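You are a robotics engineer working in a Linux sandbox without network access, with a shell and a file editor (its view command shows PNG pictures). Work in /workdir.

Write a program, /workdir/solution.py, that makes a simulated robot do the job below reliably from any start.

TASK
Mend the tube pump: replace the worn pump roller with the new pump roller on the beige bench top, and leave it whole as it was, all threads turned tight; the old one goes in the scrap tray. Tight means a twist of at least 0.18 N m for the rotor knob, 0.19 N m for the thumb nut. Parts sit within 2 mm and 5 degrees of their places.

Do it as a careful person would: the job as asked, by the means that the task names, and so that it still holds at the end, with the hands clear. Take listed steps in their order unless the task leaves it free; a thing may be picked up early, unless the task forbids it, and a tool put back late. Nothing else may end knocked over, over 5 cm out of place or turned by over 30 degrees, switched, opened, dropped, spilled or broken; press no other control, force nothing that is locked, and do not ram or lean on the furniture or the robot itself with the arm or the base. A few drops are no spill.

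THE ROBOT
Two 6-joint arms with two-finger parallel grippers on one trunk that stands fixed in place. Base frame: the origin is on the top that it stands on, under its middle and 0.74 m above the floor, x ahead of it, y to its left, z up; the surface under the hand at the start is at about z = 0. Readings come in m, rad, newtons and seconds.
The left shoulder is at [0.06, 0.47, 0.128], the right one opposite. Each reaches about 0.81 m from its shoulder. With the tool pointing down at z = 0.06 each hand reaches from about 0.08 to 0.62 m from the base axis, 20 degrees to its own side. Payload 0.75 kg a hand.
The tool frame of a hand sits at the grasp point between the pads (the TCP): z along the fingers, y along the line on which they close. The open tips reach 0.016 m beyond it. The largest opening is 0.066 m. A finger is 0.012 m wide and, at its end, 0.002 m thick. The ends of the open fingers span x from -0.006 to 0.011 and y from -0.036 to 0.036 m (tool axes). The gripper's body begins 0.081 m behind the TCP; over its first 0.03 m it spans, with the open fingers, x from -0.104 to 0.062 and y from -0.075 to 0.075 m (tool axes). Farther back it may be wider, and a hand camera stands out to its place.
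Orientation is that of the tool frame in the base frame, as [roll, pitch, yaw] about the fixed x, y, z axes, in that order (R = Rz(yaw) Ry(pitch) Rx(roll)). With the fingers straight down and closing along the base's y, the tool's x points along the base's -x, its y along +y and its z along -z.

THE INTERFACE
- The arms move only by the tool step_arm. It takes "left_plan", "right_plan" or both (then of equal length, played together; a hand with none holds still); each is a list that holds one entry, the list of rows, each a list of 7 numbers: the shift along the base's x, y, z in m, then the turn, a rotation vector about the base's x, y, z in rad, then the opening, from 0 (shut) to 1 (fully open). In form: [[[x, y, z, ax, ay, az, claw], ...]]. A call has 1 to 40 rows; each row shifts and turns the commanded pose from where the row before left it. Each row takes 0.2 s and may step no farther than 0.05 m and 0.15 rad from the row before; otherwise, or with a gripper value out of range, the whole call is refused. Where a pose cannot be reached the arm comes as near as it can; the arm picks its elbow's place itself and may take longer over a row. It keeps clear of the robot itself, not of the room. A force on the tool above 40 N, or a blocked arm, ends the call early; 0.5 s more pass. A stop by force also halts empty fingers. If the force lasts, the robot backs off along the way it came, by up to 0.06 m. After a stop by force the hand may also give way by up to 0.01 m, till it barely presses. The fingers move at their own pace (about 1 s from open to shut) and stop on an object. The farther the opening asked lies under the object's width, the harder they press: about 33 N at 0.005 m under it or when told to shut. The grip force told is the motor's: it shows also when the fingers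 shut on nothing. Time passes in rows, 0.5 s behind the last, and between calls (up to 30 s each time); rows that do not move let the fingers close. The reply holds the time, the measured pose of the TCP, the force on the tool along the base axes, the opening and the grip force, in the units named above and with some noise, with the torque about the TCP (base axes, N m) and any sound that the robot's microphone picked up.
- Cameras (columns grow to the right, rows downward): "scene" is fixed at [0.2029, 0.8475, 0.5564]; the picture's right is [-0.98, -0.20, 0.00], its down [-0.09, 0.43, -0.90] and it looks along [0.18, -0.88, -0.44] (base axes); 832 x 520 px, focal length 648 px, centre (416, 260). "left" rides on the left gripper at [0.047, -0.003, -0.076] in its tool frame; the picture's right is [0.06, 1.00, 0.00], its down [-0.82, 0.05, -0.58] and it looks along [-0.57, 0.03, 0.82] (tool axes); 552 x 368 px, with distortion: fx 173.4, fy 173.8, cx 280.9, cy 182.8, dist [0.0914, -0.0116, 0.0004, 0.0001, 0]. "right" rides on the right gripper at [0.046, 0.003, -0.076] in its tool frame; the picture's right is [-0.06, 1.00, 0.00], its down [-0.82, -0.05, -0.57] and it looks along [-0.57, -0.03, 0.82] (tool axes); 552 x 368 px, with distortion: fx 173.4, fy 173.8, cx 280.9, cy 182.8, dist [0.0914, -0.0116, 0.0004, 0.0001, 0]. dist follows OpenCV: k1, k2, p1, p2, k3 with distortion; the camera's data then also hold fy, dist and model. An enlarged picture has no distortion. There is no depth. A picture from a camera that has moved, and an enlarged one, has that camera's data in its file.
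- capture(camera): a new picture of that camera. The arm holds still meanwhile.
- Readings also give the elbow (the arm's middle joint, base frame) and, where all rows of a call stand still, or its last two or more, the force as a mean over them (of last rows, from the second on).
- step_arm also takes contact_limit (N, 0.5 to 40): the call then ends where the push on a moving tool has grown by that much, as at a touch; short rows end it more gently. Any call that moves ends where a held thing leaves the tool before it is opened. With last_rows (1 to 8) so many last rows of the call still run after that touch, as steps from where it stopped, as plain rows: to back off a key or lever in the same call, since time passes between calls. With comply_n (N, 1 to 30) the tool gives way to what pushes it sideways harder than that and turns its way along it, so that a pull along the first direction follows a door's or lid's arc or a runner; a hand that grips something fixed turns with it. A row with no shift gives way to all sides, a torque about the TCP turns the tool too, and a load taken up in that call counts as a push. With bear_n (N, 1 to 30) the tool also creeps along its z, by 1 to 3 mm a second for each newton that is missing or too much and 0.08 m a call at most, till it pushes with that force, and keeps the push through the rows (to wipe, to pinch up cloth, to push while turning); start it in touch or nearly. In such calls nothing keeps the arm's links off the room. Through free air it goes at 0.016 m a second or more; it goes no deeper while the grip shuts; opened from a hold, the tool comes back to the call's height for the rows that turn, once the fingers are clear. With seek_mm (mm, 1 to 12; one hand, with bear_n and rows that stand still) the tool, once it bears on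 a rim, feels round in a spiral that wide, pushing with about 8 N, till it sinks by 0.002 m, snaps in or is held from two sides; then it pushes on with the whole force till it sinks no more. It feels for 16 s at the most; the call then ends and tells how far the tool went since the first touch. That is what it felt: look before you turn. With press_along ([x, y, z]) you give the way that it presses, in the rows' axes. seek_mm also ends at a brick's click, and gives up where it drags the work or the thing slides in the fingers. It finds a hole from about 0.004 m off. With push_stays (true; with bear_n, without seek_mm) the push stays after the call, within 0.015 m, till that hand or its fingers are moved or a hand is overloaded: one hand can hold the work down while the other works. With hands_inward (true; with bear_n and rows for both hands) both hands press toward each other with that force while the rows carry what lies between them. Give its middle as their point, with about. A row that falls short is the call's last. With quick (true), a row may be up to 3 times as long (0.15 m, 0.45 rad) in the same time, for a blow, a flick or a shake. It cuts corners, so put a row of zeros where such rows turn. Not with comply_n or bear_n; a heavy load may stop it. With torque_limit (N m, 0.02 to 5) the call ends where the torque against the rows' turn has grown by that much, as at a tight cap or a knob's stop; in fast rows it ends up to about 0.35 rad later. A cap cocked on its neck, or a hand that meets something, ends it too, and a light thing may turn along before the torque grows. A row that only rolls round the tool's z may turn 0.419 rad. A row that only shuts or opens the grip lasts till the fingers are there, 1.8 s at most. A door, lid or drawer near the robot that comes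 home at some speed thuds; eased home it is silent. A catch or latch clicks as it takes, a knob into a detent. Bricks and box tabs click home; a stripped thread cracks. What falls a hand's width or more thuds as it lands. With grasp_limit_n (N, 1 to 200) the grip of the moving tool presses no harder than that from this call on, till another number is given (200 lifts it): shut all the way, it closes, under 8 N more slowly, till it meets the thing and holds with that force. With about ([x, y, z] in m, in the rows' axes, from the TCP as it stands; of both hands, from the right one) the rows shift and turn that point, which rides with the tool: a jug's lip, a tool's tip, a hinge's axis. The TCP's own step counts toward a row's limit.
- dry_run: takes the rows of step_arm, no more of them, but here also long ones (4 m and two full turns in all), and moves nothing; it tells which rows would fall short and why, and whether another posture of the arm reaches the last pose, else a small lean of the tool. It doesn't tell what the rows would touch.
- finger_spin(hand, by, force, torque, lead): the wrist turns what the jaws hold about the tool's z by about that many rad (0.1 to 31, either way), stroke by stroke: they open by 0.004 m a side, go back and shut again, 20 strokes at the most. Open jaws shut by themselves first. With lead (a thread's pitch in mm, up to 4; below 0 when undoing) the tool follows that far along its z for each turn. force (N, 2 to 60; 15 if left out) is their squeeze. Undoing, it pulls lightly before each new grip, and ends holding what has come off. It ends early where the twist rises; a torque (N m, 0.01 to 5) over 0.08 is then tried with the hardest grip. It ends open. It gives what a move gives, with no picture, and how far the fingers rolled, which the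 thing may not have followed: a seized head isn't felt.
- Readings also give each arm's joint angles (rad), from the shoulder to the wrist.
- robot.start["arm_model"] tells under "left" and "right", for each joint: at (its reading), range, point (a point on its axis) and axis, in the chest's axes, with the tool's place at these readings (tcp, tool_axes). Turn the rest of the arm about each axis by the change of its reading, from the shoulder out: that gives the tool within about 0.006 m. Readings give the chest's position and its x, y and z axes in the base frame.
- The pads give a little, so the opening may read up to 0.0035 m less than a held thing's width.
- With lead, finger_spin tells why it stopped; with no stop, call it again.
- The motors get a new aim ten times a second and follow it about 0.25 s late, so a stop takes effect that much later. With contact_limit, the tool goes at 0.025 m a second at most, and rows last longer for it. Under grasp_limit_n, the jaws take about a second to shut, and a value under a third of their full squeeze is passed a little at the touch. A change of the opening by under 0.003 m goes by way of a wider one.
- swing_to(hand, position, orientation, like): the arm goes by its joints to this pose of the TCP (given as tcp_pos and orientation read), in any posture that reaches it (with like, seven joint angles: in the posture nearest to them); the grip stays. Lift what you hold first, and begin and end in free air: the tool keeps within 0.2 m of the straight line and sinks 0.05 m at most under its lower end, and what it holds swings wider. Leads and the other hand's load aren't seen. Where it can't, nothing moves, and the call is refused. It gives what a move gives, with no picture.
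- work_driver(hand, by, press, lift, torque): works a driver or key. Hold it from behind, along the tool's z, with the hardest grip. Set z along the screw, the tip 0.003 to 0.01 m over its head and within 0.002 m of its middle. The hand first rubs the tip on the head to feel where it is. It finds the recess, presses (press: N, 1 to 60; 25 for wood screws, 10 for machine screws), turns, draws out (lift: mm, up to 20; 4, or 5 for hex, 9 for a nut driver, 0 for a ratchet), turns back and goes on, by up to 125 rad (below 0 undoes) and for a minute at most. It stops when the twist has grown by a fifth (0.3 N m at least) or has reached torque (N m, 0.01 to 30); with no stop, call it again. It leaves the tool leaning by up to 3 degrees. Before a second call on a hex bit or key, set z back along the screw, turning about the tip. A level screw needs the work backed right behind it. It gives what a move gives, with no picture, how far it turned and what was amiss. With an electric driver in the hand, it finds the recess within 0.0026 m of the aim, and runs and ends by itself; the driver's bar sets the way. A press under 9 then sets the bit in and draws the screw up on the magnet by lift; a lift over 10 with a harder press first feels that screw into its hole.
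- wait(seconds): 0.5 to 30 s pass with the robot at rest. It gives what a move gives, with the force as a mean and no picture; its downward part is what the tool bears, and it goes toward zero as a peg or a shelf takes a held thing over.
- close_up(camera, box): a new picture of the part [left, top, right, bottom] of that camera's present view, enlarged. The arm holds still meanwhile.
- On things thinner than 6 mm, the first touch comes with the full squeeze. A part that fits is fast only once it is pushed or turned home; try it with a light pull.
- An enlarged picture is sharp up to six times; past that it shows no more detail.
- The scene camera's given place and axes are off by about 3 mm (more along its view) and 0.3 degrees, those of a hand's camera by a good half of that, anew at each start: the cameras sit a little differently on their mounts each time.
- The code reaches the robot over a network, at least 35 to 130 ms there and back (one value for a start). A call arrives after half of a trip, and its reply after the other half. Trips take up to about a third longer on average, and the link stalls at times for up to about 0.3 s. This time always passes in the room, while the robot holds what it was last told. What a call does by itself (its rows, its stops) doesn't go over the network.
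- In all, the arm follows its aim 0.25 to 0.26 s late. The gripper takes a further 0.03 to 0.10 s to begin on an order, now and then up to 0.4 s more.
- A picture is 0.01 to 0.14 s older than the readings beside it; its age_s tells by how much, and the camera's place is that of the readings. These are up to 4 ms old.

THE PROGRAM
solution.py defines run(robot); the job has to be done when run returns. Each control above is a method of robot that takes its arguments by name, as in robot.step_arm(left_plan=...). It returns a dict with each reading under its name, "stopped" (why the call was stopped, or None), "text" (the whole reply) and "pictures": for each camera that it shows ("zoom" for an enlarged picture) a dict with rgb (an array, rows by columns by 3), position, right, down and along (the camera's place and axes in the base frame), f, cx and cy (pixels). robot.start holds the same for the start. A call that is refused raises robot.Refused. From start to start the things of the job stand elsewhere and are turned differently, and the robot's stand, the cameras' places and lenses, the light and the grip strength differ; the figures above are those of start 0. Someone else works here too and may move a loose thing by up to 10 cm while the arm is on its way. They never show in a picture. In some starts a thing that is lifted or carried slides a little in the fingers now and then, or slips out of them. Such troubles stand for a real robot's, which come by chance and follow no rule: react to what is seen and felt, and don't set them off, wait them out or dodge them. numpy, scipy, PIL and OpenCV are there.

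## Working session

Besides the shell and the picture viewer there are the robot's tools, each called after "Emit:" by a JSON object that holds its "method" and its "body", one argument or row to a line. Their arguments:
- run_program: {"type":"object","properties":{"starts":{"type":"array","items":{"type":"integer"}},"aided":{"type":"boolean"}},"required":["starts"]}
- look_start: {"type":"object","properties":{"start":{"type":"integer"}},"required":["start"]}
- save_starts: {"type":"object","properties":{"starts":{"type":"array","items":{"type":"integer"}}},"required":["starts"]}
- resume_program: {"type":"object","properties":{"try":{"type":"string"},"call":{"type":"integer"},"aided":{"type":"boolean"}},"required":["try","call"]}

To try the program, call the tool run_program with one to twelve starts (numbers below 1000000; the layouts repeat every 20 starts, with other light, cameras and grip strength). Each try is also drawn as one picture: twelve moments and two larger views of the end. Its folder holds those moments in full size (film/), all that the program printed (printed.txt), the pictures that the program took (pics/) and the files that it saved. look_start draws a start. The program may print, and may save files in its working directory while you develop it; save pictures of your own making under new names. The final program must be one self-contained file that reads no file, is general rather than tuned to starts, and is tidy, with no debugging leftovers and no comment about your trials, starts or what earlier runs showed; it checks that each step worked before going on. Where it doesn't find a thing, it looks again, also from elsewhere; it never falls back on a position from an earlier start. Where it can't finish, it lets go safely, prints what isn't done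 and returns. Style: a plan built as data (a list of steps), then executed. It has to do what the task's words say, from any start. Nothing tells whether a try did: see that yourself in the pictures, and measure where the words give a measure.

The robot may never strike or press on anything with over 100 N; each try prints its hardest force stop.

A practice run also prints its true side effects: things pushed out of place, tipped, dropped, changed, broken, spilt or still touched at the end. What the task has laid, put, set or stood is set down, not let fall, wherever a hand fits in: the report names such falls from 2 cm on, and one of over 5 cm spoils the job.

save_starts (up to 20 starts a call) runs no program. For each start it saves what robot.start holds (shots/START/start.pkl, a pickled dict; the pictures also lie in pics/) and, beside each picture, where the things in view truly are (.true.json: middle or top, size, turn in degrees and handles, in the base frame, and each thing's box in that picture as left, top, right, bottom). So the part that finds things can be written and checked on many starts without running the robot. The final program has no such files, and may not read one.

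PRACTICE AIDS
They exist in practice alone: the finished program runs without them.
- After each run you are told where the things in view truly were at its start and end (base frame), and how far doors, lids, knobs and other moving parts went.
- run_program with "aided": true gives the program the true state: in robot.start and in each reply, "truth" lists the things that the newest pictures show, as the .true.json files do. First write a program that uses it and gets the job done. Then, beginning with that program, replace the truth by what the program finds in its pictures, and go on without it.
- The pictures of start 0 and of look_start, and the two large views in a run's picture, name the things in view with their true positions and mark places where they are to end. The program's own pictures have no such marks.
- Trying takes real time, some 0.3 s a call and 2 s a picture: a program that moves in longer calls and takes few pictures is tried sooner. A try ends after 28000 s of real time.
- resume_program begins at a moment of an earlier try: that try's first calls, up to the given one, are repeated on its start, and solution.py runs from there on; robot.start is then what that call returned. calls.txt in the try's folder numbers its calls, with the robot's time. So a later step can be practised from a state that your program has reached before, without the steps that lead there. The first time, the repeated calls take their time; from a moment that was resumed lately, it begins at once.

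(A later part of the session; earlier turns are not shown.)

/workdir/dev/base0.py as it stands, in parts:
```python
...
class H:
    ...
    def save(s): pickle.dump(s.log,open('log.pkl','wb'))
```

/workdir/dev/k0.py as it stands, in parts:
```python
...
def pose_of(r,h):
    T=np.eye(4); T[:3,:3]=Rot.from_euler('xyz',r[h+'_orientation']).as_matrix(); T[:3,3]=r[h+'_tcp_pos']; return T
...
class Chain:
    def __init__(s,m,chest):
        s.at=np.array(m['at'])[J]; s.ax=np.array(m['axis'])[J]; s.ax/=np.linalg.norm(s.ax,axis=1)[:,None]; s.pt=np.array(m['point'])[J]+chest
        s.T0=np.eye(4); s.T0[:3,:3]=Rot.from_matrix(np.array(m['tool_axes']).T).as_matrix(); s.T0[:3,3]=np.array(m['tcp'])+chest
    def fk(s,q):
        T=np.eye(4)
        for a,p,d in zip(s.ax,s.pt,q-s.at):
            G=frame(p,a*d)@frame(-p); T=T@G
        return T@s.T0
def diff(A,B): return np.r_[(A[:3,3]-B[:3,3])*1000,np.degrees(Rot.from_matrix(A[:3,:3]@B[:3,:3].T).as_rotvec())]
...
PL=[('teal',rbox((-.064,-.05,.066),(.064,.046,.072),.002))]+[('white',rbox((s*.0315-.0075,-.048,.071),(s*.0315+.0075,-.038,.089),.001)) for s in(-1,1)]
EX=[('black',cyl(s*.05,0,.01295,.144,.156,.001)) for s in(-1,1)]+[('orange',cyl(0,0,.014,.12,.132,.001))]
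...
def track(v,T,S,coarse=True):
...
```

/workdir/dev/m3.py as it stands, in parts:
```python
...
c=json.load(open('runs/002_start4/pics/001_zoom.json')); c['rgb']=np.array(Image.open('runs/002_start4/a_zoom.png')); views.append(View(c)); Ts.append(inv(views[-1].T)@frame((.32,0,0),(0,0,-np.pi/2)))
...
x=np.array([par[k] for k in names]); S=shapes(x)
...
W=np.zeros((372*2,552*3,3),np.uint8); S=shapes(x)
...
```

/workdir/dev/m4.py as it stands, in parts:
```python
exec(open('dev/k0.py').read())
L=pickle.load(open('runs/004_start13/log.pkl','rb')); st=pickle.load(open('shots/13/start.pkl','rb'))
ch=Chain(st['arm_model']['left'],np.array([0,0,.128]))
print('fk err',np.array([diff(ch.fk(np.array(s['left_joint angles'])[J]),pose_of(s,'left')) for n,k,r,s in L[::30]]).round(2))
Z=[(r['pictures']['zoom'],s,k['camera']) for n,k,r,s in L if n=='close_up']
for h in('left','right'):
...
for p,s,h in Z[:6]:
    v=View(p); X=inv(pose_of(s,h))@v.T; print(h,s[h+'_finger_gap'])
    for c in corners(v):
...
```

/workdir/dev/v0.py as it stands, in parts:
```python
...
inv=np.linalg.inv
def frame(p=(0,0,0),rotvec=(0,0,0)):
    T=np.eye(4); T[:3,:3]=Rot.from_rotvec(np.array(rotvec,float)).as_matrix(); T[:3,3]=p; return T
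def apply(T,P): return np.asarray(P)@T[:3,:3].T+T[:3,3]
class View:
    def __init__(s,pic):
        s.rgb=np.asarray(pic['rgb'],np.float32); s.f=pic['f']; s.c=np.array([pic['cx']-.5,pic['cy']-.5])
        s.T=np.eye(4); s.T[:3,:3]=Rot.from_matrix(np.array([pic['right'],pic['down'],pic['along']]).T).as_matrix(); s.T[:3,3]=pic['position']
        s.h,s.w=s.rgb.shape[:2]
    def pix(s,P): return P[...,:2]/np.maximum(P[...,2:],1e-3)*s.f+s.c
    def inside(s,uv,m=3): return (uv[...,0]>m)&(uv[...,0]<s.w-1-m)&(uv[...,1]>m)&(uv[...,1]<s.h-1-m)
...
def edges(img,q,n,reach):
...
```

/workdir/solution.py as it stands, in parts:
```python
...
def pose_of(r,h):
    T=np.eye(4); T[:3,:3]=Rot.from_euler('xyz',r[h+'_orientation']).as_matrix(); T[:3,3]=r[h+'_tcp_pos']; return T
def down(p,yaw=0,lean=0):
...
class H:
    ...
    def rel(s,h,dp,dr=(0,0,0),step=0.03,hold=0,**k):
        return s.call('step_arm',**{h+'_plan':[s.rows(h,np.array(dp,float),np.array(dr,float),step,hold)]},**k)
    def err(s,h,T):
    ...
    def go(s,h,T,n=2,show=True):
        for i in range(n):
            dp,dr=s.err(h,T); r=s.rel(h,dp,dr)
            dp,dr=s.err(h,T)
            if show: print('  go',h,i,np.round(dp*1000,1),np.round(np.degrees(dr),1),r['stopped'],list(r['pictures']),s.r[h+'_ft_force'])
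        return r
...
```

Emit:
{"method": "run_program", "body": {
  "starts": [6,7,17],
  "aided": true
}}

```text
start 6: the program ran to its end; ended at 86 s after 70 calls; force stops 0; side effects: none; picture: runs/005_start6/film.png
truly, at the start (base frame, m): pump roller middle [0.336, 0.129, 0.011], turned -48.0 degrees; pump roller middle [0.379, -0.016, 0.087], turned -90.0 degrees; pump roller middle [0.379, 0.016, 0.087], turned -90.0 degrees; rotor disc middle [0.37, 0.0, 0.105], turned -90.0 degrees; pump guard middle [0.37, 0.0, 0.124], turned -90.0 degrees; rotor knob middle [0.37, 0.0, 0.122], turned -90.0 degrees; thumb nut middle [0.37, 0.05, 0.134], turned -90.0 degrees; thumb nut middle [0.37, -0.05, 0.134], turned -90.0 degrees; worn pump roller middle [0.351, 0.0, 0.087], turned -90.0 degrees; pump scrap top [0.328, -0.194, 0.004], turned -95.0 degrees; pump drive middle [0.37, 0.0, 0.06], turned -90.0 degrees; scrap tray middle [0.328, -0.194, 0.014], turned -95.0 degrees; leaflet middle [0.6, 0.02, 0.133], turned -85.0 degrees
truly, at the end (base frame, m): pump roller middle [0.336, 0.129, 0.011], turned -48.0 degrees; pump roller middle [0.379, -0.016, 0.087], turned -90.0 degrees; pump roller middle [0.379, 0.016, 0.087], turned -90.0 degrees; rotor disc middle [0.37, 0.0, 0.105], turned -90.0 degrees; pump guard middle [0.37, 0.0, 0.124], turned -90.0 degrees; rotor knob middle [0.37, 0.0, 0.122], turned -90.0 degrees; thumb nut middle [0.37, 0.05, 0.134], turned -90.0 degrees; thumb nut middle [0.37, -0.05, 0.134], turned -90.0 degrees; worn pump roller middle [0.351, 0.0, 0.087], turned -90.0 degrees; pump scrap top [0.328, -0.194, 0.004], turned -95.0 degrees; scrap tray middle [0.328, -0.194, 0.014], turned -95.0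 degrees; pinion middle [0.33, -0.46, 0.011], turned -88.0 degrees; pump drive middle [0.37, 0.0, 0.06], turned -90.0 degrees; clamp finger middle [0.45, -0.5, 0.018], turned -96.0 degrees

start 7: the program ran to its end; ended at 89 s after 70 calls; force stops 0; side effects: none; picture: runs/005_start7/film.png
truly, at the start (base frame, m): pump roller middle [0.328, -0.094, 0.011], turned 26.0 degrees; pump roller middle [0.329, 0.034, 0.087], turned -90.0 degrees; pump roller middle [0.329, 0.066, 0.087], turned -90.0 degrees; rotor disc middle [0.32, 0.05, 0.105], turned -90.0 degrees; pump guard middle [0.32, 0.05, 0.124], turned -90.0 degrees; rotor knob middle [0.32, 0.05, 0.122], turned -90.0 degrees; thumb nut middle [0.32, 0.1, 0.134], turned -90.0 degrees; thumb nut middle [0.32, 0.0, 0.134], turned -90.0 degrees; worn pump roller middle [0.301, 0.05, 0.087], turned -90.0 degrees; pump scrap top [0.364, -0.204, 0.004], turned -108.0 degrees; pump drive middle [0.32, 0.05, 0.06], turned -90.0 degrees; scrap tray middle [0.364, -0.204, 0.014], turned -108.0 degrees; leaflet middle [0.552, 0.183, 0.133], turned -86.0 degrees; pinion middle [0.28, -0.41, 0.011], turned -88.0 degrees
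truly, at the end (base frame, m): pump roller middle [0.328, -0.094, 0.011], turned 26.0 degrees; pump roller middle [0.329, 0.034, 0.087], turned -90.0 degrees; pump roller middle [0.329, 0.066, 0.087], turned -90.0 degrees; rotor disc middle [0.32, 0.05, 0.105], turned -90.0 degrees; pump guard middle [0.32, 0.05, 0.124], turned -90.0 degrees; rotor knob middle [0.32, 0.05, 0.122], turned -90.0 degrees; thumb nut middle [0.32, 0.1, 0.134], turned -90.0 degrees; thumb nut middle [0.32, 0.0, 0.134], turned -90.0 degrees; worn pump roller middle [0.301, 0.05, 0.087], turned -90.0 degrees; pump scrap top [0.364, -0.204, 0.004], turned -108.0 degrees; pinion middle [0.28, -0.41, 0.011], turned -88.0 degrees; scrap tray middle [0.364, -0.204, 0.014], turned -108.0 degrees; pump drive middle [0.32, 0.05, 0.06], turned -90.0 degrees; clamp finger middle [0.4, -0.45, 0.018], turned -96.0 degrees; leaflet middle [0.552, 0.183, 0.133], turned -86.0 degrees

start 17: the program ran to its end; ended at 85 s after 70 calls; force stops 0; side effects: none; picture: runs/005_start17/film.png
truly, at the start (base frame, m): pump roller middle [0.322, 0.188, 0.011], turned -97.0 degrees; pump roller middle [0.329, 0.066, 0.087], turned -90.0 degrees; rotor disc middle [0.32, 0.05, 0.105], turned -90.0 degrees; pump guard middle [0.32, 0.05, 0.124], turned -90.0 degrees; rotor knob middle [0.32, 0.05, 0.122], turned -90.0 degrees; thumb nut middle [0.32, 0.1, 0.134], turned -90.0 degrees; thumb nut middle [0.32, 0.0, 0.134], turned -90.0 degrees; worn pump roller middle [0.302, 0.05, 0.087], turned -90.0 degrees; pump scrap top [0.365, -0.217, 0.004], turned -83.0 degrees; pump drive middle [0.32, 0.05, 0.06], turned -90.0 degrees; scrap tray middle [0.365, -0.217, 0.014], turned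 -83.0 degrees; leaflet middle [0.555, 0.081, 0.133], turned -87.0 degrees; pinion middle [0.28, -0.41, 0.011], turned -88.0 degrees
truly, at the end (base frame, m): pump roller middle [0.322, 0.188, 0.011], turned -97.0 degrees; pump roller middle [0.329, 0.034, 0.087], turned -90.0 degrees; pump roller middle [0.329, 0.066, 0.087], turned -90.0 degrees; rotor disc middle [0.32, 0.05, 0.105], turned -90.0 degrees; pump guard middle [0.32, 0.05, 0.124], turned -90.0 degrees; rotor knob middle [0.32, 0.05, 0.122], turned -90.0 degrees; thumb nut middle [0.32, 0.1, 0.134], turned -90.0 degrees; thumb nut middle [0.32, 0.0, 0.134], turned -90.0 degrees; worn pump roller middle [0.302, 0.05, 0.087], turned -90.0 degrees; pump scrap top [0.365, -0.217, 0.004], turned -83.0 degrees; pinion middle [0.28, -0.41, 0.011], turned -88.0 degrees; scrap tray middle [0.365, -0.217, 0.014], turned -83.0 degrees; pump drive middle [0.32, 0.05, 0.06], turned -90.0 degrees; clamp finger middle [0.4, -0.45, 0.018], turned -96.0 degrees
```

```bash
cd /workdir; cat > dev/m5.py <<'EOF'
exec(open('dev/k0.py').read())
FING=np.array([[.012,.030,-.022],[.0085,.0015,.016],[.0085,0,.016],[-.0015,0,.016],[-.006,.0015,-.015]])
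def fmeas(v,T,F,gap,reach):
    out=[]
    for sg in(-1,1):
        V=(F+[0,gap/2,0])*[1,sg,1]; uv=v.pix(apply(T,V))
        for a,b,lo,hi in((0,1,.5,.9),(2,3,.15,.85),(3,4,.1,.6)):
            t=np.linspace(lo,hi,12)[:,None]; P=V[a]*(1-t)+V[b]*t; q=v.pix(apply(T,P)); e=uv[b]-uv[a]; n=np.array([e[1],-e[0]])/np.linalg.norm(e)*-sg; n=np.tile(n,(12,1))
            ee,g=edges(np.ascontiguousarray(v.rgb[...,0]),q,n,reach); ok=(g>30)&v.inside(q)
            out.append((sg,a,b,t[ok],ee[ok],n[ok]))
    return out
def fres(v,T,F,gap,M):
    o=[]
    for sg,a,b,t,e,n in M:
        V=(F+[0,gap/2,0])*[1,sg,1]; o.append(((v.pix(apply(T,V[a]*(1-t)+V[b]*t))-e)*n).sum(1))
    return np.concatenate(o)
data=[]
for stn,P in((6,(.37,0,0)),(7,(.32,.05,0)),(17,(.32,.05,0))):
    L=pickle.load(open(f'runs/005_start{stn}/log.pkl','rb')); st=pickle.load(open(f'shots/{stn}/start.pkl','rb')); W=frame(P,(0,0,-np.pi/2))
    for h in('left','right'):
        ch=Chain(st['arm_model'][h],np.array([0,0,.128]))
        Z=[(View(r['pictures']['zoom']),s) for n,k,r,s in L if n=='close_up' and k['camera']==h]
        Xs=[inv(pose_of(s,h))@v.T for v,s in Z]; X=frame(np.mean([x[:3,3] for x in Xs],0),Rot.from_matrix([x[:3,:3] for x in Xs]).mean().as_rotvec())
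        Cs=[]
        for v,s in Z[2:]:
            try: T,n,m=track(v,inv(v.T)@W,PL+EX)
            except Exception as e: n=0;m=9
            Cs.append((W@inv(T),v.T,np.array(s[h+'_joint angles'])[J],n,m))
        def F(z,C_): return np.concatenate([diff(ch.fk(q+z[:6])@inv(ch.fk(q))@Cr@inv(X)@frame(z[6:9],z[12:15])@X,frame(z[9:12])@C)*[1,1,1,3,3,3] for C,Cr,q,n,m in C_]+[z[:6]*5,z[8:9]*100,z[9:12]*500,z[12:15]*50])
        r=least_squares(F,np.zeros(15),args=(Cs[:6],)); z=r.x
        print(stn,h,'dq',np.degrees(z[:6]).round(2),'mount',(z[6:9]*1000).round(2),np.degrees(z[12:]).round(2),'rms',np.std(r.fun[:36]).round(2))
        print(np.c_[F(z,Cs[6:])[:18].reshape(-1,6)/[1,1,1,3,3,3],[c[3:] for c in Cs[6:]]].round(2))
        data.append((stn,h,X,frame(z[6:9],z[12:15]),[(v,s[h+'_finger_gap']) for v,s in Z[:2]]))
F=FING.copy(); off=np.zeros((len(data),3))
for reach in(25,15,8,4,3):
    Ms=[[fmeas(v,inv(frame(o)@G@X),F,g,reach) for v,g in vs] for (stn,h,X,G,vs),o in zip(data,off)]
    def E(z):
        F_=z[:15].reshape(5,3); o_=z[15:].reshape(-1,3)
        return np.concatenate([fres(v,inv(frame(o)@G@X),F_,g,M) for (stn,h,X,G,vs),o,MM in zip(data,o_,Ms) for (v,g),M in zip(vs,MM)]+[(F_-FING).ravel()*30,F_[2:4,1]*1e4,(F_[1:4,2]-.016)*1e5,o_[:,:2].mean(0)[:1]*1e4])
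    r=least_squares(E,np.r_[F.ravel(),off.ravel()],loss='cauchy',f_scale=reach/5,x_scale='jac'); F=r.x[:15].reshape(5,3); off=r.x[15:].reshape(-1,3); print(reach,len(r.fun),np.median(abs(r.fun)))
print(F*1000); print(off*1000)
EOF
time python3 dev/m5.py
```

```text
6 left dq [ 0.11  0.81 -0.93 -0.69  0.77 -1.82] mount [-0.9  -0.4  -2.03] [ 0.17 -0.12  0.02] rms 0.38
[[ 0.91 -0.09 -2.12 -1.91 -0.84 -3.91  1.    0.  ]
 [ 0.18 -9.69  7.17  2.87  0.03  0.75  3.    0.  ]
 [ 0.61 -0.63 -0.08 -0.29 -0.26 -0.24 87.    0.06]]
6 right dq [-1.96  0.6  -1.02  3.6   2.61 -4.56] mount [-0.79  0.1  -0.81] [ 0.12  0.13 -0.05] rms 0.15
[[  -6.93    3.76  -12.88    0.1    -5.73    0.15   35.      0.07]
 [  -1.67 -176.51  -21.7     4.83   -5.53   39.4     0.      9.  ]
 [   1.02    2.81    1.86   -0.03    0.18    0.17   93.      0.09]]
7 left dq [ 0.02  0.34  0.63 -0.81 -0.04 -2.23] mount [-2.38 -0.51 -0.45] [-0.13  0.24  0.01] rms 0.35
[[   3.3     4.22   -5.27    0.19   -1.83    0.26    0.       nan]
 [  13.53  185.01  -12.02   -0.11   -0.48  -40.29    0.      9.  ]
 [ -54.96 -114.24   -3.52    7.77   11.18   21.41    8.      0.16]]
7 right dq [-0.23  1.3  -2.11 -0.85  2.7   1.68] mount [ 2.46  0.44 -1.81] [-0.14 -0.17  0.02] rms 0.17
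[[   0.42    4.47    0.41   -0.19   -0.02   -0.33   64.      0.1 ]
 [-136.39 -112.13   63.29  -14.16   -9.25  -26.16    0.       nan]
 [   0.95    3.44    2.66   -0.04    0.17    0.09  150.      0.11]]
17 left dq [-1.34 -0.81  0.97  3.1  -0.54 -0.86] mount [-0.84  0.23  0.16] [-0.    0.07  0.01] rms 0.25
[[  2.37  -0.74   1.29  -0.15   0.46  -0.06  77.     0.12]
 [-87.63  49.4   28.72   4.91  -7.81   9.76   4.     0.  ]
 [  0.87  -0.73  -0.85   0.03   0.2   -0.01 169.     0.09]]
17 right dq [-0.96  0.03 -0.42  1.3   1.98 -3.37] mount [-0.14 -0.86 -1.3 ] [ 0.09  0.06 -0.04] rms 0.11
[[  1.4    2.19   0.57  -0.05   0.31  -0.13  61.     0.07]
 [  4.76  -4.73   4.67  -1.73   1.17   1.39   0.      nan]
 [  0.7    1.75   0.78  -0.03   0.26   0.06 137.     0.09]]
25 780 0.3088572604451767
15 455 0.20057890041558402
8 507 0.5047269084457937
4 527 0.24293749270267195
3 784 0.25256052955414854
[[ 12.9817  24.6525 -20.3278]
 [  8.4404   1.2896  16.    ]
 [ 15.4674   0.0043  16.    ]
 [ -1.6098  -0.1506  16.    ]
 [ -9.9804   2.2047  -6.552 ]]
[[-0.2115 -0.5819  0.8268]
 [-0.6032 -0.0643  0.369 ]
 [ 0.4201  0.7326  4.543 ]
 [-0.0456 -0.3526 -0.1151]
 [ 0.0516  1.0349 -0.2165]
 [ 0.3884 -0.5215 -0.9067]]
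numpy/_core/fromnumeric.py:3860: RuntimeWarning: Mean of empty slice.
  return _methods._mean(a, axis=axis, dtype=dtype,
numpy/_core/_methods.py:144: RuntimeWarning: invalid value encountered in scalar divide
  ret = ret.dtype.type(ret / rcount)

real	0m43.622s
user	0m39.943s
sys	0m0.643s
```

```bash
cd /workdir; cat >> dev/m5.py <<'EOF'
pickle.dump([(a,b,c,d,[((v.rgb.astype(np.uint8),v.f,v.c),g) for v,g in e]) for a,b,c,d,e in data],open('tmp/fing.pkl','wb'))
from PIL import Image
Wd=np.zeros((372*2,552*3,3),np.uint8)
for k,((stn,h,X,G,vs),o) in enumerate(zip(data,off)):
    v,g=vs[k%2]; im=v.rgb.astype(np.uint8).copy(); T=inv(G@X)
    for sg in(-1,1): cv2.polylines(im,[v.pix(apply(T,(FING+[0,g/2,0])*[1,sg,1])).astype(np.int32)],False,(255,255,0))
    Wd[(k//3)*372:(k//3+1)*372,(k%3)*552:(k%3+1)*552]=im
Image.fromarray(Wd).save('tmp/a.png')
EOF
sed -i "s/print(np.c_\[F(z,Cs\[6:\]).*/print((r.fun[:36].reshape(-1,6)\/[1,1,1,3,3,3]).round(2)) if stn==6 and h=='left' else 0/; s/for v,s in Z\[2:\]:/for v,s in Z[2:8]:/" dev/m5.py; python3 dev/m5.py 2>&1 | head -8
```

```text
6 left dq [ 0.11  0.81 -0.93 -0.69  0.77 -1.82] mount [-0.9  -0.4  -2.03] [ 0.17 -0.12  0.02] rms 0.38
[[-0.84 -0.11 -0.    0.02 -0.23  0.03]
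 [ 0.6   0.24  0.03 -0.04  0.15 -0.01]
 [ 0.35  0.37  0.3  -0.12  0.07 -0.07]
 [-1.02 -0.1  -0.03  0.07 -0.23  0.04]
 [ 0.43  0.04 -0.04 -0.01  0.07 -0.  ]
 [ 0.48 -0.43 -0.26  0.12  0.17  0.02]]
6 right dq [-1.96  0.6  -1.02  3.6   2.61 -4.56] mount [-0.79  0.1  -0.81] [ 0.12  0.13 -0.05] rms 0.15
```

View /workdir/tmp/a.png

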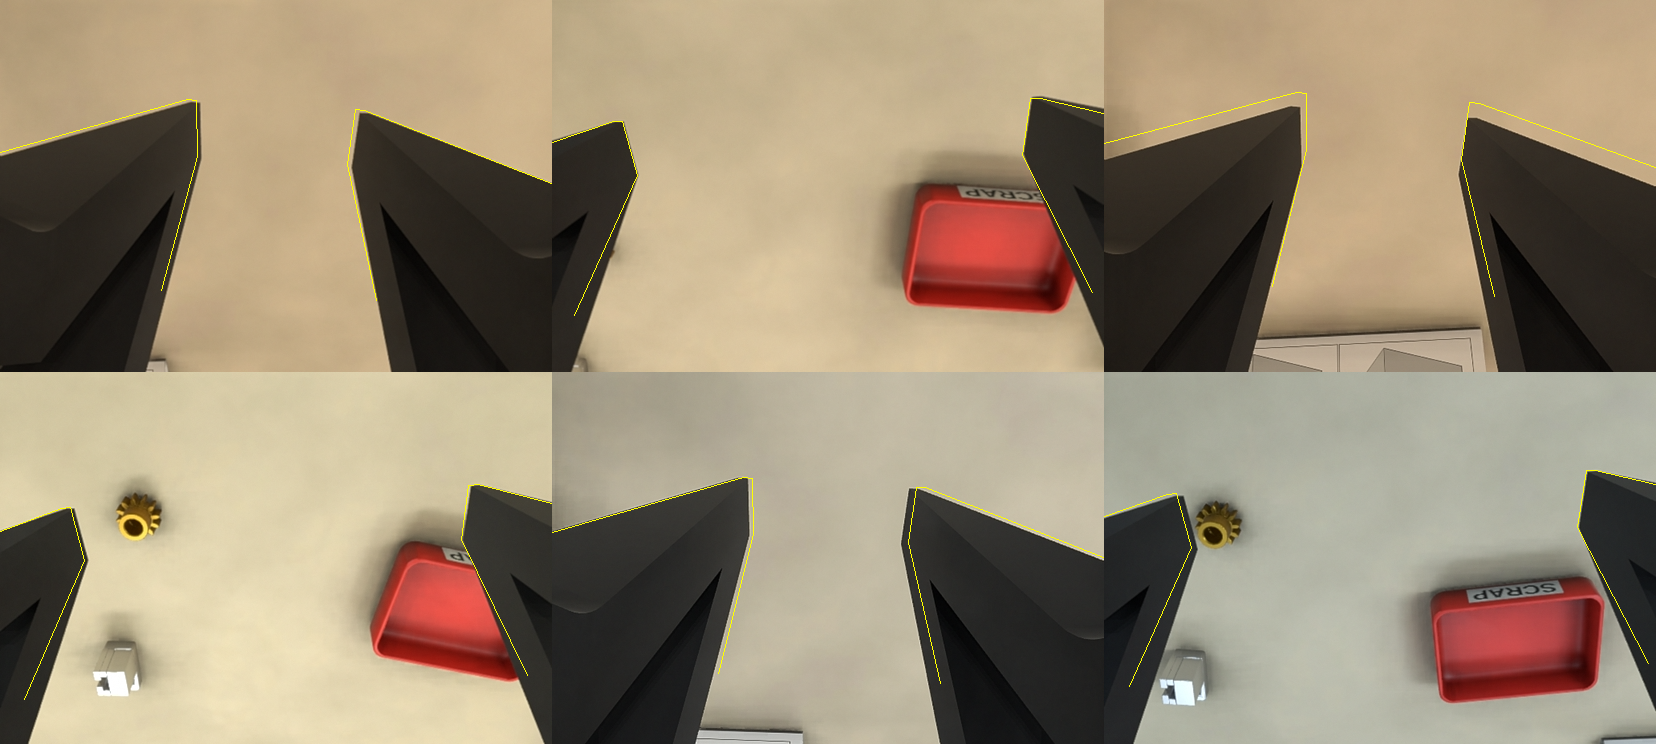

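```bash
cd /workdir; cat > dev/m6.py <<'EOF'
exec(open('dev/k0.py').read())
src=open('dev/m5.py').read(); exec(src[src.index('FING='):src.index('data=[]')])
def mk(t):
    v=View.__new__(View); v.rgb=t[0].astype(np.float32); v.f=t[1]; v.c=t[2]; v.h,v.w=v.rgb.shape[:2]; return v
data=[(a,b,c,d,[(mk(t),g) for t,g in e]) for a,b,c,d,e in pickle.load(open('tmp/fing.pkl','rb'))]
F=FING.copy(); F[4]=[-.008,.0015,-.01]; off=np.zeros((len(data),3))
def mkF(z): return np.array([[z[0],z[1],-.02],[z[2],z[3],.016],[z[2],z[7],.016],[z[4],z[7],.016],[z[5],z[6],-.01]])
zf=np.array([.012,.03,.0085,.0015,-.0015,-.008,.0015,0]); 
for reach in(25,15,8,4,3,3):
    F=mkF(zf)
    Ms=[[fmeas(v,inv(frame(o)@G@X),F,g,reach) for v,g in vs] for (stn,h,X,G,vs),o in zip(data,off)]
    def E(z):
        F_=mkF(z); o_=z[8:].reshape(-1,3)
        return np.concatenate([fres(v,inv(frame(o)@G@X),F_,g,M) for (stn,h,X,G,vs),o,MM in zip(data,o_,Ms) for (v,g),M in zip(vs,MM)]+[(z[:8]-zf)*30,o_[:,:1].mean(0)*1e4])
    r=least_squares(E,np.r_[zf,off.ravel()],loss='cauchy',f_scale=reach/5,x_scale='jac'); zf=r.x[:8]; off=r.x[8:].reshape(-1,3); print(reach,len(r.fun),np.median(abs(r.fun)))
print(F*1000); print(np.c_[off*1000,(off+[d[3][:3,3] for d in data])*1000])
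EOF
python3 dev/m6.py
```

```text
25 769 0.3063507606726601
15 788 0.31381580274614
8 786 0.32427430465398566
4 784 0.31250383384197306
3 782 0.29417028635389253
3 778 0.29365417157341256
[[ 13.25    23.5048 -20.    ]
 [  8.353    1.5784  16.    ]
 [  8.353   -0.1254  16.    ]
 [ -1.666   -0.1254  16.    ]
 [-11.1486   2.5164 -10.    ]]
[[-0.2147 -0.5801  0.8517 -1.1174 -0.9815 -1.1761]
 [-0.6012 -0.0656  0.3947 -1.3866  0.0352 -0.4195]
 [ 0.4152  0.7356  4.5659 -1.9629  0.2212  4.1185]
 [-0.0495 -0.3542 -0.1088  2.4139  0.0861 -1.9148]
 [ 0.0589  1.0336 -0.2046 -0.78    1.2651 -0.0491]
 [ 0.3914 -0.5215 -0.8939  0.2535 -1.3791 -2.1969]]
```

```bash
cd /workdir
cat > dev/p1_geom.py <<'EOF'
import cv2
import numpy as np
from scipy.optimize import least_squares
from scipy.spatial.transform import Rotation

inv, norm = np.linalg.inv, np.linalg.norm
UP = np.array([0.0, 0.0, 1.0])


class Trouble(Exception):
    """A step did not work."""


# ---------------------------------------------------------------- geometry

def frame(place=(0, 0, 0), turn=(0, 0, 0)):
    """Pose matrix from a position and a rotation vector."""
    pose = np.eye(4)
    pose[:3, :3] = cv2.Rodrigues(np.array(turn, float))[0]
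    pose[:3, 3] = place
    return pose


def upright(x, y, z=0.0, yaw=0.0):
    return frame((x, y, z), (0, 0, yaw))


def shifted(pose, shift):
    return frame(shift) @ pose


def apply(pose, points):
    return np.asarray(points, float) @ pose[:3, :3].T + pose[:3, 3]


def between(start, goal):
    """Shift and rotation vector, along the base axes, that lead from one pose to another."""
    turn = Rotation.from_matrix(goal[:3, :3] @ start[:3, :3].T).as_rotvec()
    return goal[:3, 3] - start[:3, 3], turn


def heading(pose):
    return np.arctan2(pose[1, 0], pose[0, 0])


def tilt(pose):
    return np.arccos(np.clip(pose[2, 2], -1, 1))


def wrapped(angle, period=2 * np.pi):
    return (angle + period / 2) % period - period / 2


def pointing_down(place, yaw=0.0, lean=0.0):
    """Tool pose with the camera facing along `yaw`; `lean` tips the wrist to the camera's side."""
    return frame(place, (0, 0, yaw)) @ frame(turn=(0, -lean, 0)) @ np.diag([-1.0, 1, -1, 1])


def block(low, high, rounding=0.0):
    """Corner points of a box with rounded edges."""
    ways = np.array([(i, j, 3 - i - j) for i in range(4) for j in range(4 - i)], float)
    ways /= norm(ways, axis=1, keepdims=True)
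    middle, half = np.add(low, high) / 2, np.subtract(high, low) / 2
    signs = [(x, y, z) for x in (-1, 1) for y in (-1, 1) for z in (-1, 1)]
    return np.vstack([middle + np.array(s) * (half - rounding + rounding * ways) for s in signs])


def ring(radius, z, x=0.0, y=0.0, count=48):
    angle = np.arange(count) * 2 * np.pi / count
    return np.c_[x + radius * np.cos(angle), y + radius * np.sin(angle), np.full(count, z)]


def drum(radius, foot, top, bevel=0.0, x=0.0, y=0.0):
    """Corner points of an upright cylinder with bevelled rims."""
    rims = ((radius - bevel, foot), (radius, foot + bevel), (radius, top - bevel), (radius - bevel, top))
    return np.vstack([ring(r, z, x, y) for r, z in rims])

EOF
cat > dev/p2_vision.py <<'EOF'

# ---------------------------------------------------------------- fitting outlines to pictures

BENCH_COLOUR = np.array([190.0, 178.0, 148.0])
FINGER_TIP = np.array([(0.01325, 0.0235, -0.02), (0.00835, 0.0016, 0.016), (0.00835, -0.0001, 0.016),
                       (-0.00167, -0.0001, 0.016), (-0.01115, 0.0025, -0.01)])
FINGER_BACK = np.array([(-0.024, 0.006, -0.045), (-0.024, 0.045, -0.045), (0.015, 0.045, -0.035)])


def tealness(rgb):
    return (rgb[..., 1] + rgb[..., 2] - 2 * rgb[..., 0]) / (rgb.sum(-1) + 30)


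def redness(rgb):
    return (rgb[..., 0] - rgb[..., 1]) / (rgb.sum(-1) + 30)


def sample(image, pixels):
    grid = np.asarray(pixels, np.float32).reshape(len(pixels), -1, 2)
    found = cv2.remap(image, grid, None, cv2.INTER_LINEAR, borderMode=cv2.BORDER_REPLICATE)
    return found.reshape(pixels.shape[:-1] + image.shape[2:])


class View:
    """An undistorted picture with the pose of its camera."""

    def __init__(self, picture, camera, gains):
        self.rgb = (picture["rgb"] * gains).astype(np.float32)
        self.height, self.width = self.rgb.shape[:2]
        self.focal = picture["f"]
        self.centre = np.array([picture["cx"], picture["cy"]]) - 0.5
        self.camera = camera
        self.hidden = np.zeros((self.height, self.width), np.uint8)

    def project(self, points):
        local = apply(inv(self.camera), points)
        return local[..., :2] / np.maximum(local[..., 2:], 0.005) * self.focal + self.centre

    def on_level(self, pixels, z):
        """Where the rays through these pixels meet the level z."""
        flat = (np.asarray(pixels, float) - self.centre) / self.focal
        rays = np.concatenate([flat, np.ones_like(flat[..., :1])], -1) @ self.camera[:3, :3].T
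        return self.camera[:3, 3] + rays * (z - self.camera[2, 3]) / np.minimum(rays[..., 2:], -1e-3)

    def shows(self, pixels, margin=3):
        u, v = pixels[..., 0], pixels[..., 1]
        inside = (u > margin) & (u < self.width - 1 - margin) & (v > margin) & (v < self.height - 1 - margin)
        rows, columns = np.clip(v, 0, self.height - 1).astype(int), np.clip(u, 0, self.width - 1).astype(int)
        return inside & (self.hidden[rows, columns] == 0)

    def cover(self, points, grow=0):
        """Mask of the pixels that a convex body takes up."""
        mask = np.zeros_like(self.hidden)
        hull = cv2.convexHull(np.clip(self.project(points), -5000, 5000).round().astype(np.int32))
        cv2.fillConvexPoly(mask, hull, 1)
        if grow:
            cv2.polylines(mask, [hull], True, int(grow > 0), 2 * abs(grow))
        return mask

    def hide(self, points, grow=4):
        self.hidden |= self.cover(points, grow)

    def outline(self, points, spacing=4.0):
        """Points along the silhouette of a convex body, with their outward normals in the picture."""
        pixels = self.project(points)
        first = cv2.convexHull(pixels.astype(np.float32), returnPoints=False)[:, 0]
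        second = np.roll(first, -1)
        sides = pixels[second] - pixels[first]
        lengths = norm(sides, axis=1) + 1e-9
        marks = np.r_[0, np.cumsum(lengths)]
        along = np.arange(0, min(marks[-1], 20000) - 1e-6, spacing)
        side = np.searchsorted(marks, along, side="right") - 1
        share = ((along - marks[side]) / lengths[side])[:, None]
        normals = np.c_[sides[side, 1], -sides[side, 0]] / lengths[side, None]
        return points[first[side]] * (1 - share) + points[second[side]] * share, normals


# Edge rules: from the colours just inside and just outside of an edge, how well it suits a body.

def teal_on_white(inner, outer):
    suits = (tealness(inner) > 0.12) & (tealness(outer) < tealness(inner) - 0.05)
    return (outer[..., 0] - inner[..., 0]) * suits


def white_on_teal(inner, outer):
    return teal_on_white(outer, inner)


def dark(inner, outer):
    return (outer.max(-1) - inner.max(-1)) * (inner.max(-1) < 125)


def orange(inner, outer):
    return 400 * (redness(inner) - redness(outer)) * (redness(inner) > 0.09)


def white(inner, outer):
    blue_share = [c[..., 2] / (c.sum(-1) + 1) for c in (inner, outer)]
    return 0.5 * (inner[..., 2] - outer[..., 2]) + 700 * (np.minimum(blue_share[0], 0.34) - np.minimum(blue_share[1], 0.34))


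def find_edges(view, pixels, normals, rule, reach):
    """Offset along each normal to the best edge within reach, and that edge's strength."""
    steps = np.arange(-reach - 4, reach + 4.1, 0.5)
    line = pixels[:, None] + normals[:, None] * steps[None, :, None]
    across = normals[:, None, ::-1] * (-1, 1)
    colours = sum(sample(view.rgb, line + k * across) for k in (-1, 0, 1)) / 3
    wide = rule(colours[:, :-8], colours[:, 8:])
    steps = steps[4:-4]
    sharp = norm(colours[:, 6:-2] - colours[:, 2:-6], axis=-1)
    score = np.sqrt(np.maximum(wide, 0) * sharp) * (1 - 0.4 * (steps / (reach + 2)) ** 2)
    best, row = np.argmax(score[:, 4:-4], axis=1) + 4, np.arange(len(pixels))
    near = best[:, None] + np.arange(-2, 3)
    peak = near[row, np.argmax(sharp[row[:, None], near], axis=1)]
    before, at, after = (sharp[row, peak + k] for k in (-2, 0, 2))
    fine = np.clip(0.5 * (before - after) / np.minimum(before - 2 * at + after, -1e-6), -0.6, 0.6)
    return steps[peak] + fine, wide[row, best]


def silhouette(bodies, joined=False):
    """Edge source for convex bodies, each with its rule; joined bodies have no edges between them."""
    def source(view, pose):
        placed = [apply(pose, points) for points, _ in bodies]
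        covers = [view.cover(points, 2) for points in placed] if joined else []
        for index, (points, (_, rule)) in enumerate(zip(placed, bodies)):
            rim, normals = view.outline(points)
            pixels = view.project(rim)
            keep = view.shows(pixels)
            for cover in covers[:index] + covers[index + 1:]:
                keep &= sample(cover, pixels) == 0
            yield rim[keep], normals[keep], rule
    return source


def finger_edges(gap):
    """Edge source for the two fingertips, in the tool's frame."""
    def source(view, pose):
        for side in (-1, 1):
            corners = apply(pose, (FINGER_TIP + (0, gap / 2, 0)) * (1, side, 1))
            pixels = view.project(corners)
            for first, low, high in ((0, 0.5, 0.9), (2, 0.15, 0.85), (3, 0.1, 0.6)):
                way = pixels[first + 1] - pixels[first]
                normal = side * np.array([-way[1], way[0]]) / norm(way)
                share = np.linspace(low, high, 16)[:, None]
                yield corners[first] + share * (corners[first + 1] - corners[first]), np.tile(normal, (16, 1)), dark
    return source


class Fit:
    """A body's pose, refined until its edges lie on those in the pictures.

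    `freedom` holds how far the pose may be off along and about its own axes. `share` is the part
    of the visible outline that was found in place, `count` the number of those edge points.
    """

    def __init__(self, views, source, pose, freedom, reaches=(8, 5, 3, 2), strength=14):
        freedom = np.maximum(freedom, 1e-7)
        self.pose, self.share, self.count = pose, 0.0, 0
        change = np.zeros(6)
        for reach in reaches:
            slopes, offsets, total = [np.zeros((0, 6))], [np.zeros(0)], 0
            for view in views:
                for points, normals, rule in source(view, self.pose):
                    if len(points):
                        offset, found = find_edges(view, view.project(points), normals, rule, reach)
                        slopes.append(self._slopes(view, points, normals)[found > strength])
                        offsets.append(offset[found > strength])
                        total += len(points)
            slopes, offsets, step = np.vstack(slopes), np.concatenate(offsets), np.zeros(6)
            for width in np.linspace(reach, 0.3 + reach / 8, 6):
                weights = 1 / (1 + ((offsets - slopes @ step) / width) ** 2) ** 2
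                stiffness = slopes.T @ (slopes * weights[:, None]) + np.diag(freedom ** -2.0)
                step = np.linalg.solve(stiffness, slopes.T @ (weights * offsets) - change / freedom ** 2)
            change += step
            self.pose = self.pose @ frame(step[:3], step[3:])
            self.count = int(np.sum(abs(offsets - slopes @ step) < 1.2))
            self.share = self.count / max(total, 1)

    def _slopes(self, view, points, normals):
        """How far each edge point moves along its normal as the pose changes."""
        local = apply(inv(view.camera), points)
        flat = local[:, :2] / local[:, 2:]
        pull = np.c_[normals, -np.sum(normals * flat, axis=1)] * view.focal / local[:, 2:]
        pull = pull @ view.camera[:3, :3].T @ self.pose[:3, :3]
        return np.c_[pull, np.cross(apply(inv(self.pose), points), pull)]


# ---------------------------------------------------------------- the pump

PLATE = block((-0.064, -0.05, 0.066), (0.064, 0.046, 0.072), 0.002)
CLAMPS = [block((x - 0.0075, -0.048, 0.071), (x + 0.0075, -0.038, 0.089), 0.001) for x in (-0.0315, 0.0315)]
PUMP_EDGES = silhouette([(PLATE, teal_on_white)] + [(clamp, white_on_teal) for clamp in CLAMPS])


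def fit_pump(view, guess, lost=False):
    """The pump's pose from its teal plate; if `lost`, the guess may be off by centimetres."""
    if lost:
        teal = cv2.GaussianBlur(np.clip(tealness(view.rgb) / 0.08 - 1.2, 0, 1), (0, 0), 2)
        shifts = np.stack(np.meshgrid(*[np.arange(-0.13, 0.131, 0.008) * view.focal] * 2), -1).reshape(-1, 1, 2)
        options = []
        for yaw in np.radians([-8, -4, 0, 4, 8]):
            pose = guess @ upright(0, 0, 0, yaw)
            rim, normals = view.outline(apply(pose, PLATE), 6)
            pixels = view.project(rim) + shifts
            score = ((sample(teal, pixels - 4 * normals) - sample(teal, pixels + 4 * normals)) * view.shows(pixels)).sum(1)
            options.append((score.max(), shifts[score.argmax(), 0], pose))
        _, shift, pose = max(options, key=lambda option: option[0])
        middle = apply(pose, (0, 0, 0.072))
        guess = shifted(pose, view.on_level(view.project(middle) + shift, middle[2]) - middle)
    freedom = [0.01] * 3 + [0.05] * 3 if lost else [0.003] * 3 + [0.006] * 3
    return Fit([view], PUMP_EDGES, guess, freedom, (12, 10, 6, 4, 3, 2) if lost else (12, 8, 4, 2), 22)

EOF
cat > dev/p3_arm.py <<'EOF'

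# ---------------------------------------------------------------- the arms

JOINTS = [0, 1, 3, 4, 5, 6]
WIDEST = 0.066


def camera_of(picture):
    pose = frame(picture["position"])
    pose[:3, :3] = Rotation.from_matrix(np.array([picture[k] for k in ("right", "down", "along")]).T).as_matrix()
    return pose


class Arm:
    """One arm with its camera. Poses are true ones: the readings, corrected by what the camera saw."""

    def __init__(self, robot, readings, side):
        self.robot, self.readings, self.side = robot, readings, side
        model, chest = robot.start["arm_model"][side], np.array(robot.start["chest position"])
        self.rest, self.limits = np.array(model["at"])[JOINTS], np.array(model["range"])[JOINTS]
        self.axes = np.array(model["axis"])[JOINTS]
        self.axes /= norm(self.axes, axis=1, keepdims=True)
        self.pivots = np.array(model["point"])[JOINTS] + chest
        self.rest_pose = frame(np.array(model["tcp"]) + chest)
        self.rest_pose[:3, :3] = Rotation.from_matrix(np.array(model["tool_axes"]).T).as_matrix()
        self.shoulder = self.pivots[1]
        self.lens = {k: v for k, v in robot.start["pictures"][side].items() if k != "rgb"}
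        self.size = robot.start["pictures"][side]["rgb"].shape[1::-1]
        self.given_mount = inv(self.read_pose) @ camera_of(self.lens)
        self.mount = self.given_mount
        self.offsets = np.zeros(6)
        self.gains = np.ones(3)
        self.claw = 1.0

    # -- readings and kinematics

    def reading(self, name):
        return np.array(self.readings[f"{self.side}_{name}"])

    @property
    def joints(self):
        return self.reading("joint angles")[JOINTS]

    @property
    def gap(self):
        return float(self.reading("finger_gap"))

    @property
    def read_pose(self):
        pose = frame(self.reading("tcp_pos"))
        pose[:3, :3] = Rotation.from_euler("xyz", self.reading("orientation")).as_matrix()
        return pose

    @property
    def pose(self):
        return self.correction(self.joints, self.offsets) @ self.read_pose

    def correction(self, joints, offsets):
        return self.forward(joints + offsets)[0] @ inv(self.forward(joints)[0])

    def forward(self, joints):
        """Tool pose and Jacobian at these joint angles."""
        carried, axes, pivots = np.eye(4), [], []
        for axis, pivot, angle in zip(self.axes, self.pivots, joints - self.rest):
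            axes.append(carried[:3, :3] @ axis)
            pivots.append(apply(carried, pivot))
            turn = frame(turn=axis * angle)
            turn[:3, 3] = pivot - turn[:3, :3] @ pivot
            carried = carried @ turn
        pose = carried @ self.rest_pose
        return pose, np.c_[np.cross(axes, pose[:3, 3] - np.array(pivots)), axes].T

    def solve(self, pose):
        """Joint readings at which the tool truly has this pose, or None."""
        joints = self.rest.copy()
        for _ in range(30):
            now, jacobian = self.forward(joints)
            error = np.concatenate(between(now, pose))
            if norm(error) < 2e-5:
                joints = wrapped(joints - self.offsets)
                inside = np.all((joints > self.limits[:, 0] + 0.05) & (joints < self.limits[:, 1] - 0.05))
                return joints if inside else None
            step = jacobian.T @ np.linalg.solve(jacobian @ jacobian.T + 1e-5 * np.eye(6), error)
            joints += step / max(1, abs(step).max() / 0.5)
        return None

    # -- moving

    def call(self, control, **arguments):
        reply = getattr(self.robot, control)(**arguments)
        self.readings.update({k: v for k, v in reply.items() if k.startswith(("left_", "right_"))})
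        return reply

    def rows(self, shift, turn=(0, 0, 0), pace=0.03):
        count = int(max(1, np.ceil(norm(shift) / pace), np.ceil(norm(turn) / 0.13)))
        return [[*(np.r_[shift, turn] / count).tolist(), self.claw]] * count

    def play(self, rows, **options):
        for first in range(0, len(rows), 40):
            reply = self.call("step_arm", **{f"{self.side}_plan": [rows[first:first + 40]]}, **options)
            if reply["stopped"]:
                break
        return reply

    def nudge(self, shift, turn=(0, 0, 0), pace=0.03, **options):
        return self.play(self.rows(shift, turn, pace), **options)

    def travel(self, *poses, pace=0.03):
        """Through these poses in one go."""
        rows, last = [], self.pose
        for pose in poses:
            rows += self.rows(*between(last, pose), pace)
            last = pose
        return self.play(rows)

    def settle(self, pose, slack=0.0008, slack_z=0.0015, slack_turn=0.012, tries=6):
        """Correct the command until the soft joints have brought the tool to this pose."""
        for attempt in range(tries):
            shift, turn = between(self.pose, pose)
            if norm(shift[:2]) < slack and abs(shift[2]) < slack_z and norm(turn) < slack_turn:
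                return True
            gain = 1.0 if attempt < 2 else 0.8
            self.nudge(shift * gain, turn * gain)
        return False

    def set_gap(self, gap, **options):
        self.claw = float(np.clip(gap / WIDEST, 0, 1))
        return self.nudge((0, 0, 0), **options)

    # -- looking

    def raw_pixels(self, points):
        local = apply(inv(self.pose @ self.mount), points)
        flat = np.clip(local[:, :2] / np.maximum(local[:, 2:], 0.01), -1.6, 1.6)
        square = np.sum(flat ** 2, axis=1, keepdims=True)
        k1, k2 = self.lens.get("dist", (0, 0))[:2]
        return flat * (1 + k1 * square + k2 * square ** 2) * self.lens["f"] + (self.lens["cx"], self.lens["cy"])

    def look(self, points=None, margin=12):
        """A picture enlarged to just hold these points, or of the whole view."""
        size = np.array(self.size)
        low, high = np.zeros(2), size
        if points is not None:
            pixels = np.clip(self.raw_pixels(points), 0, size)
            span = size * np.clip(np.max((np.ptp(pixels, axis=0) + 2 * margin) / size), 1 / 5, 1)
            low = np.clip((pixels.min(0) + pixels.max(0) - span) / 2, 0, size - span)
            high = low + span
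        reply = self.call("close_up", camera=self.side, box=[int(round(v)) for v in (*low, *high)])
        picture = reply["pictures"]["zoom"]
        read_pose = camera_of(picture) @ inv(self.given_mount)
        tool = self.correction(self.joints, self.offsets) @ read_pose
        view = View(picture, tool @ self.mount, self.gains)
        view.tool, view.read_pose, view.joints = tool, read_pose, self.joints
        for side in (-1, 1):
            view.hide(apply(tool, (np.vstack([FINGER_TIP, FINGER_BACK]) + (0, self.gap / 2, 0)) * (1, side, 1)))
        return view

    def calibrate_camera(self):
        """Over bare bench: the colour balance from the bench, the camera's mount from the fingertips."""
        view = self.look(apply(self.pose, [(0.016, -0.045, 0.016), (-0.012, 0.045, 0)]))
        balance = BENCH_COLOUR / np.median(view.rgb[view.hidden == 0], axis=0)
        self.gains = self.gains * balance
        view.rgb *= balance.astype(np.float32)
        fit = Fit([view], finger_edges(self.gap), view.tool, [0.004] * 3 + [0] * 3, (30, 20, 10, 5, 3), 40)
        if fit.share < 0.55:
            return False
        self.mount = inv(fit.pose) @ view.camera
        return True


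def calibrate_joints(sightings, pump):
    """The arms' joint offsets and the pump's place from sightings (arm, view, pump in the camera's frame)."""
    arms = list({arm: None for arm, _, _ in sightings})
    usual = np.radians([1, 1, 1, 3, 3, 3])

    def misfit(values):
        errors = [values[3:] / np.tile(usual, len(arms))]
        for arm, view, seen in sightings:
            offsets = values[3:].reshape(-1, 6)[arms.index(arm)]
            camera = arm.correction(view.joints, offsets) @ view.read_pose @ arm.mount
            shift, turn = between(camera, upright(values[0], values[1], 0, values[2]) @ inv(seen))
            errors += [shift / 0.001, turn / 0.004]
        return np.concatenate(errors)

    values = least_squares(misfit, np.r_[pump[:2, 3], heading(pump), np.zeros(6 * len(arms))], loss="soft_l1").x
    for arm, offsets in zip(arms, values[3:].reshape(-1, 6)):
        arm.offsets = offsets
    return upright(values[0], values[1], 0, values[2])

EOF
cat > dev/hook.py <<'EOF'

# ======== dev only ========
import pickle, os, time
np.set_printoptions(suppress=True, linewidth=200, precision=4)
class Spy:
    def __init__(s, robot, n=0): s._r=robot; s.start=robot.start; s.Refused=robot.Refused; s.n=n; s.log=[]; s.truth=robot.start.get('truth')
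    def __getattr__(s, name):
        def f(**k):
            r=getattr(s._r,name)(**k); s.n+=1
            if r.get('truth'): s.truth=r['truth']
            s.log.append((s.n,name,k,{a:b for a,b in r.items() if a!='pictures'})); return r
        return f
def mm(v): return np.round(np.array(v)*1000,1).tolist()
def dg(v): return np.round(np.degrees(v),1).tolist()
def show(T): return f'{mm(T[:3,3])} tilt {dg(T[:2,2])} yaw {dg(heading(T))}'
def extra(r): return ' | '.join(l for l in r['text'].split('\n') if not l.startswith(('left','right','chest','t:')))
def state(name,obj,robot):
    class P(pickle.Pickler):
        def persistent_id(s,o): return 'robot' if o is robot else None
    P(open(f'state_{name}.pkl','wb')).dump((robot.n,obj)); print('STATE',name,'call',robot.n)
def restore(path,robot):
    class U(pickle.Unpickler):
        def persistent_load(s,i): return robot
        def find_class(s,m,n): return globals()[n] if n in globals() and not m.startswith(('numpy','scipy','builtins')) else super().find_class(m,n)
    robot.n,obj=U(open(path,'rb')).load(); return obj
EOF
cat > dev/x1.py <<'EOF'
def setup(robot):
    rd=dict(robot.start); L,R=Arm(robot,rd,'left'),Arm(robot,rd,'right')
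    t=[t for t in robot.start['truth'] if t['name']=='pump drive'][0]; pump=upright(*t['centre'][:2],0,np.radians(t['yaw']))
    S=[]
    for a,sg in((R,-1),(L,1)):
        a.home=pointing_down((.17,sg*.3,.25)); a.travel(a.home); print(a.calibrate_camera(),mm(a.mount[:3,3]-a.given_mount[:3,3]),a.gains)
    for a,sg in((R,-1),(L,1)):
        for p,yaw in(((-sg*.05,-.04,.23),0),((-sg*.07,-.03,.2),-sg*.6),((-sg*.02,-.06,.2),sg*.3)):
            a.travel(pointing_down(apply(pump,p),heading(pump)+np.pi/2+yaw))
            v=a.look(apply(pump,PLATE),25); f=fit_pump(v,pump,True); print(a.side,f.share,f.count,show(f.pose)); S.append((a,v,inv(v.camera)@f.pose))
        a.travel(shifted(a.pose,(0,0,.04)),a.home)
    pump=calibrate_joints(S,pump); print(show(pump),dg(L.offsets),dg(R.offsets))
    return L,R,pump
def relook(a,pump):
    v=a.look(apply(pump,PLATE)); f=fit_pump(v,pump); print('  pump',round(f.share,2),f.count,show(f.pose@frame((0,0,.115)))); return f.pose
def tr(robot,name): print('  truth',[(t['centre'],t['yaw'],t['tilt']) for t in robot.truth if t['name']==name])
def st(a,pump,r=None): print('  at',show(inv(pump)@a.pose@np.diag([-1,1,-1,1])),'gap',a.gap,a.reading('grasp_force'),'F',a.reading('ft_force'),a.reading('torque'),*( [r['stopped'],extra(r)] if r else []))
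EOF
cat > dev/x2.py <<'EOF'
def run(robot):
    robot=Spy(robot)
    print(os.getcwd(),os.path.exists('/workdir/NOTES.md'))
    L,R,pump=setup(robot); a=L
    G=pointing_down((-.05,0,.152),np.pi/2)
    a.claw=.7; a.travel(shifted(pump@G,(0,0,.05))); a.settle(shifted(pump@G,(0,0,.03))); pump=relook(a,pump)
    a.travel(pump@G,pace=.01); print(a.settle(pump@G)); pump=relook(a,pump); print(a.settle(pump@G)); st(a,pump)
    state('a',(L,R,pump),robot)
    for i in range(5):
        r=a.call('finger_spin',hand='left',by=-6.3,lead=-1.0); st(a,pump,r)
        a.look(apply(pump,[(-.08,-.03,.1),(-.02,.03,.16)])); tr(robot,'thumb nut')
        if a.gap<.028: break
    pickle.dump(robot.log,open('log.pkl','wb'))
EOF
cat dev/p1_geom.py dev/p2_vision.py dev/p3_arm.py dev/hook.py dev/x1.py dev/x2.py > solution.py
```

```text
(no output)
```

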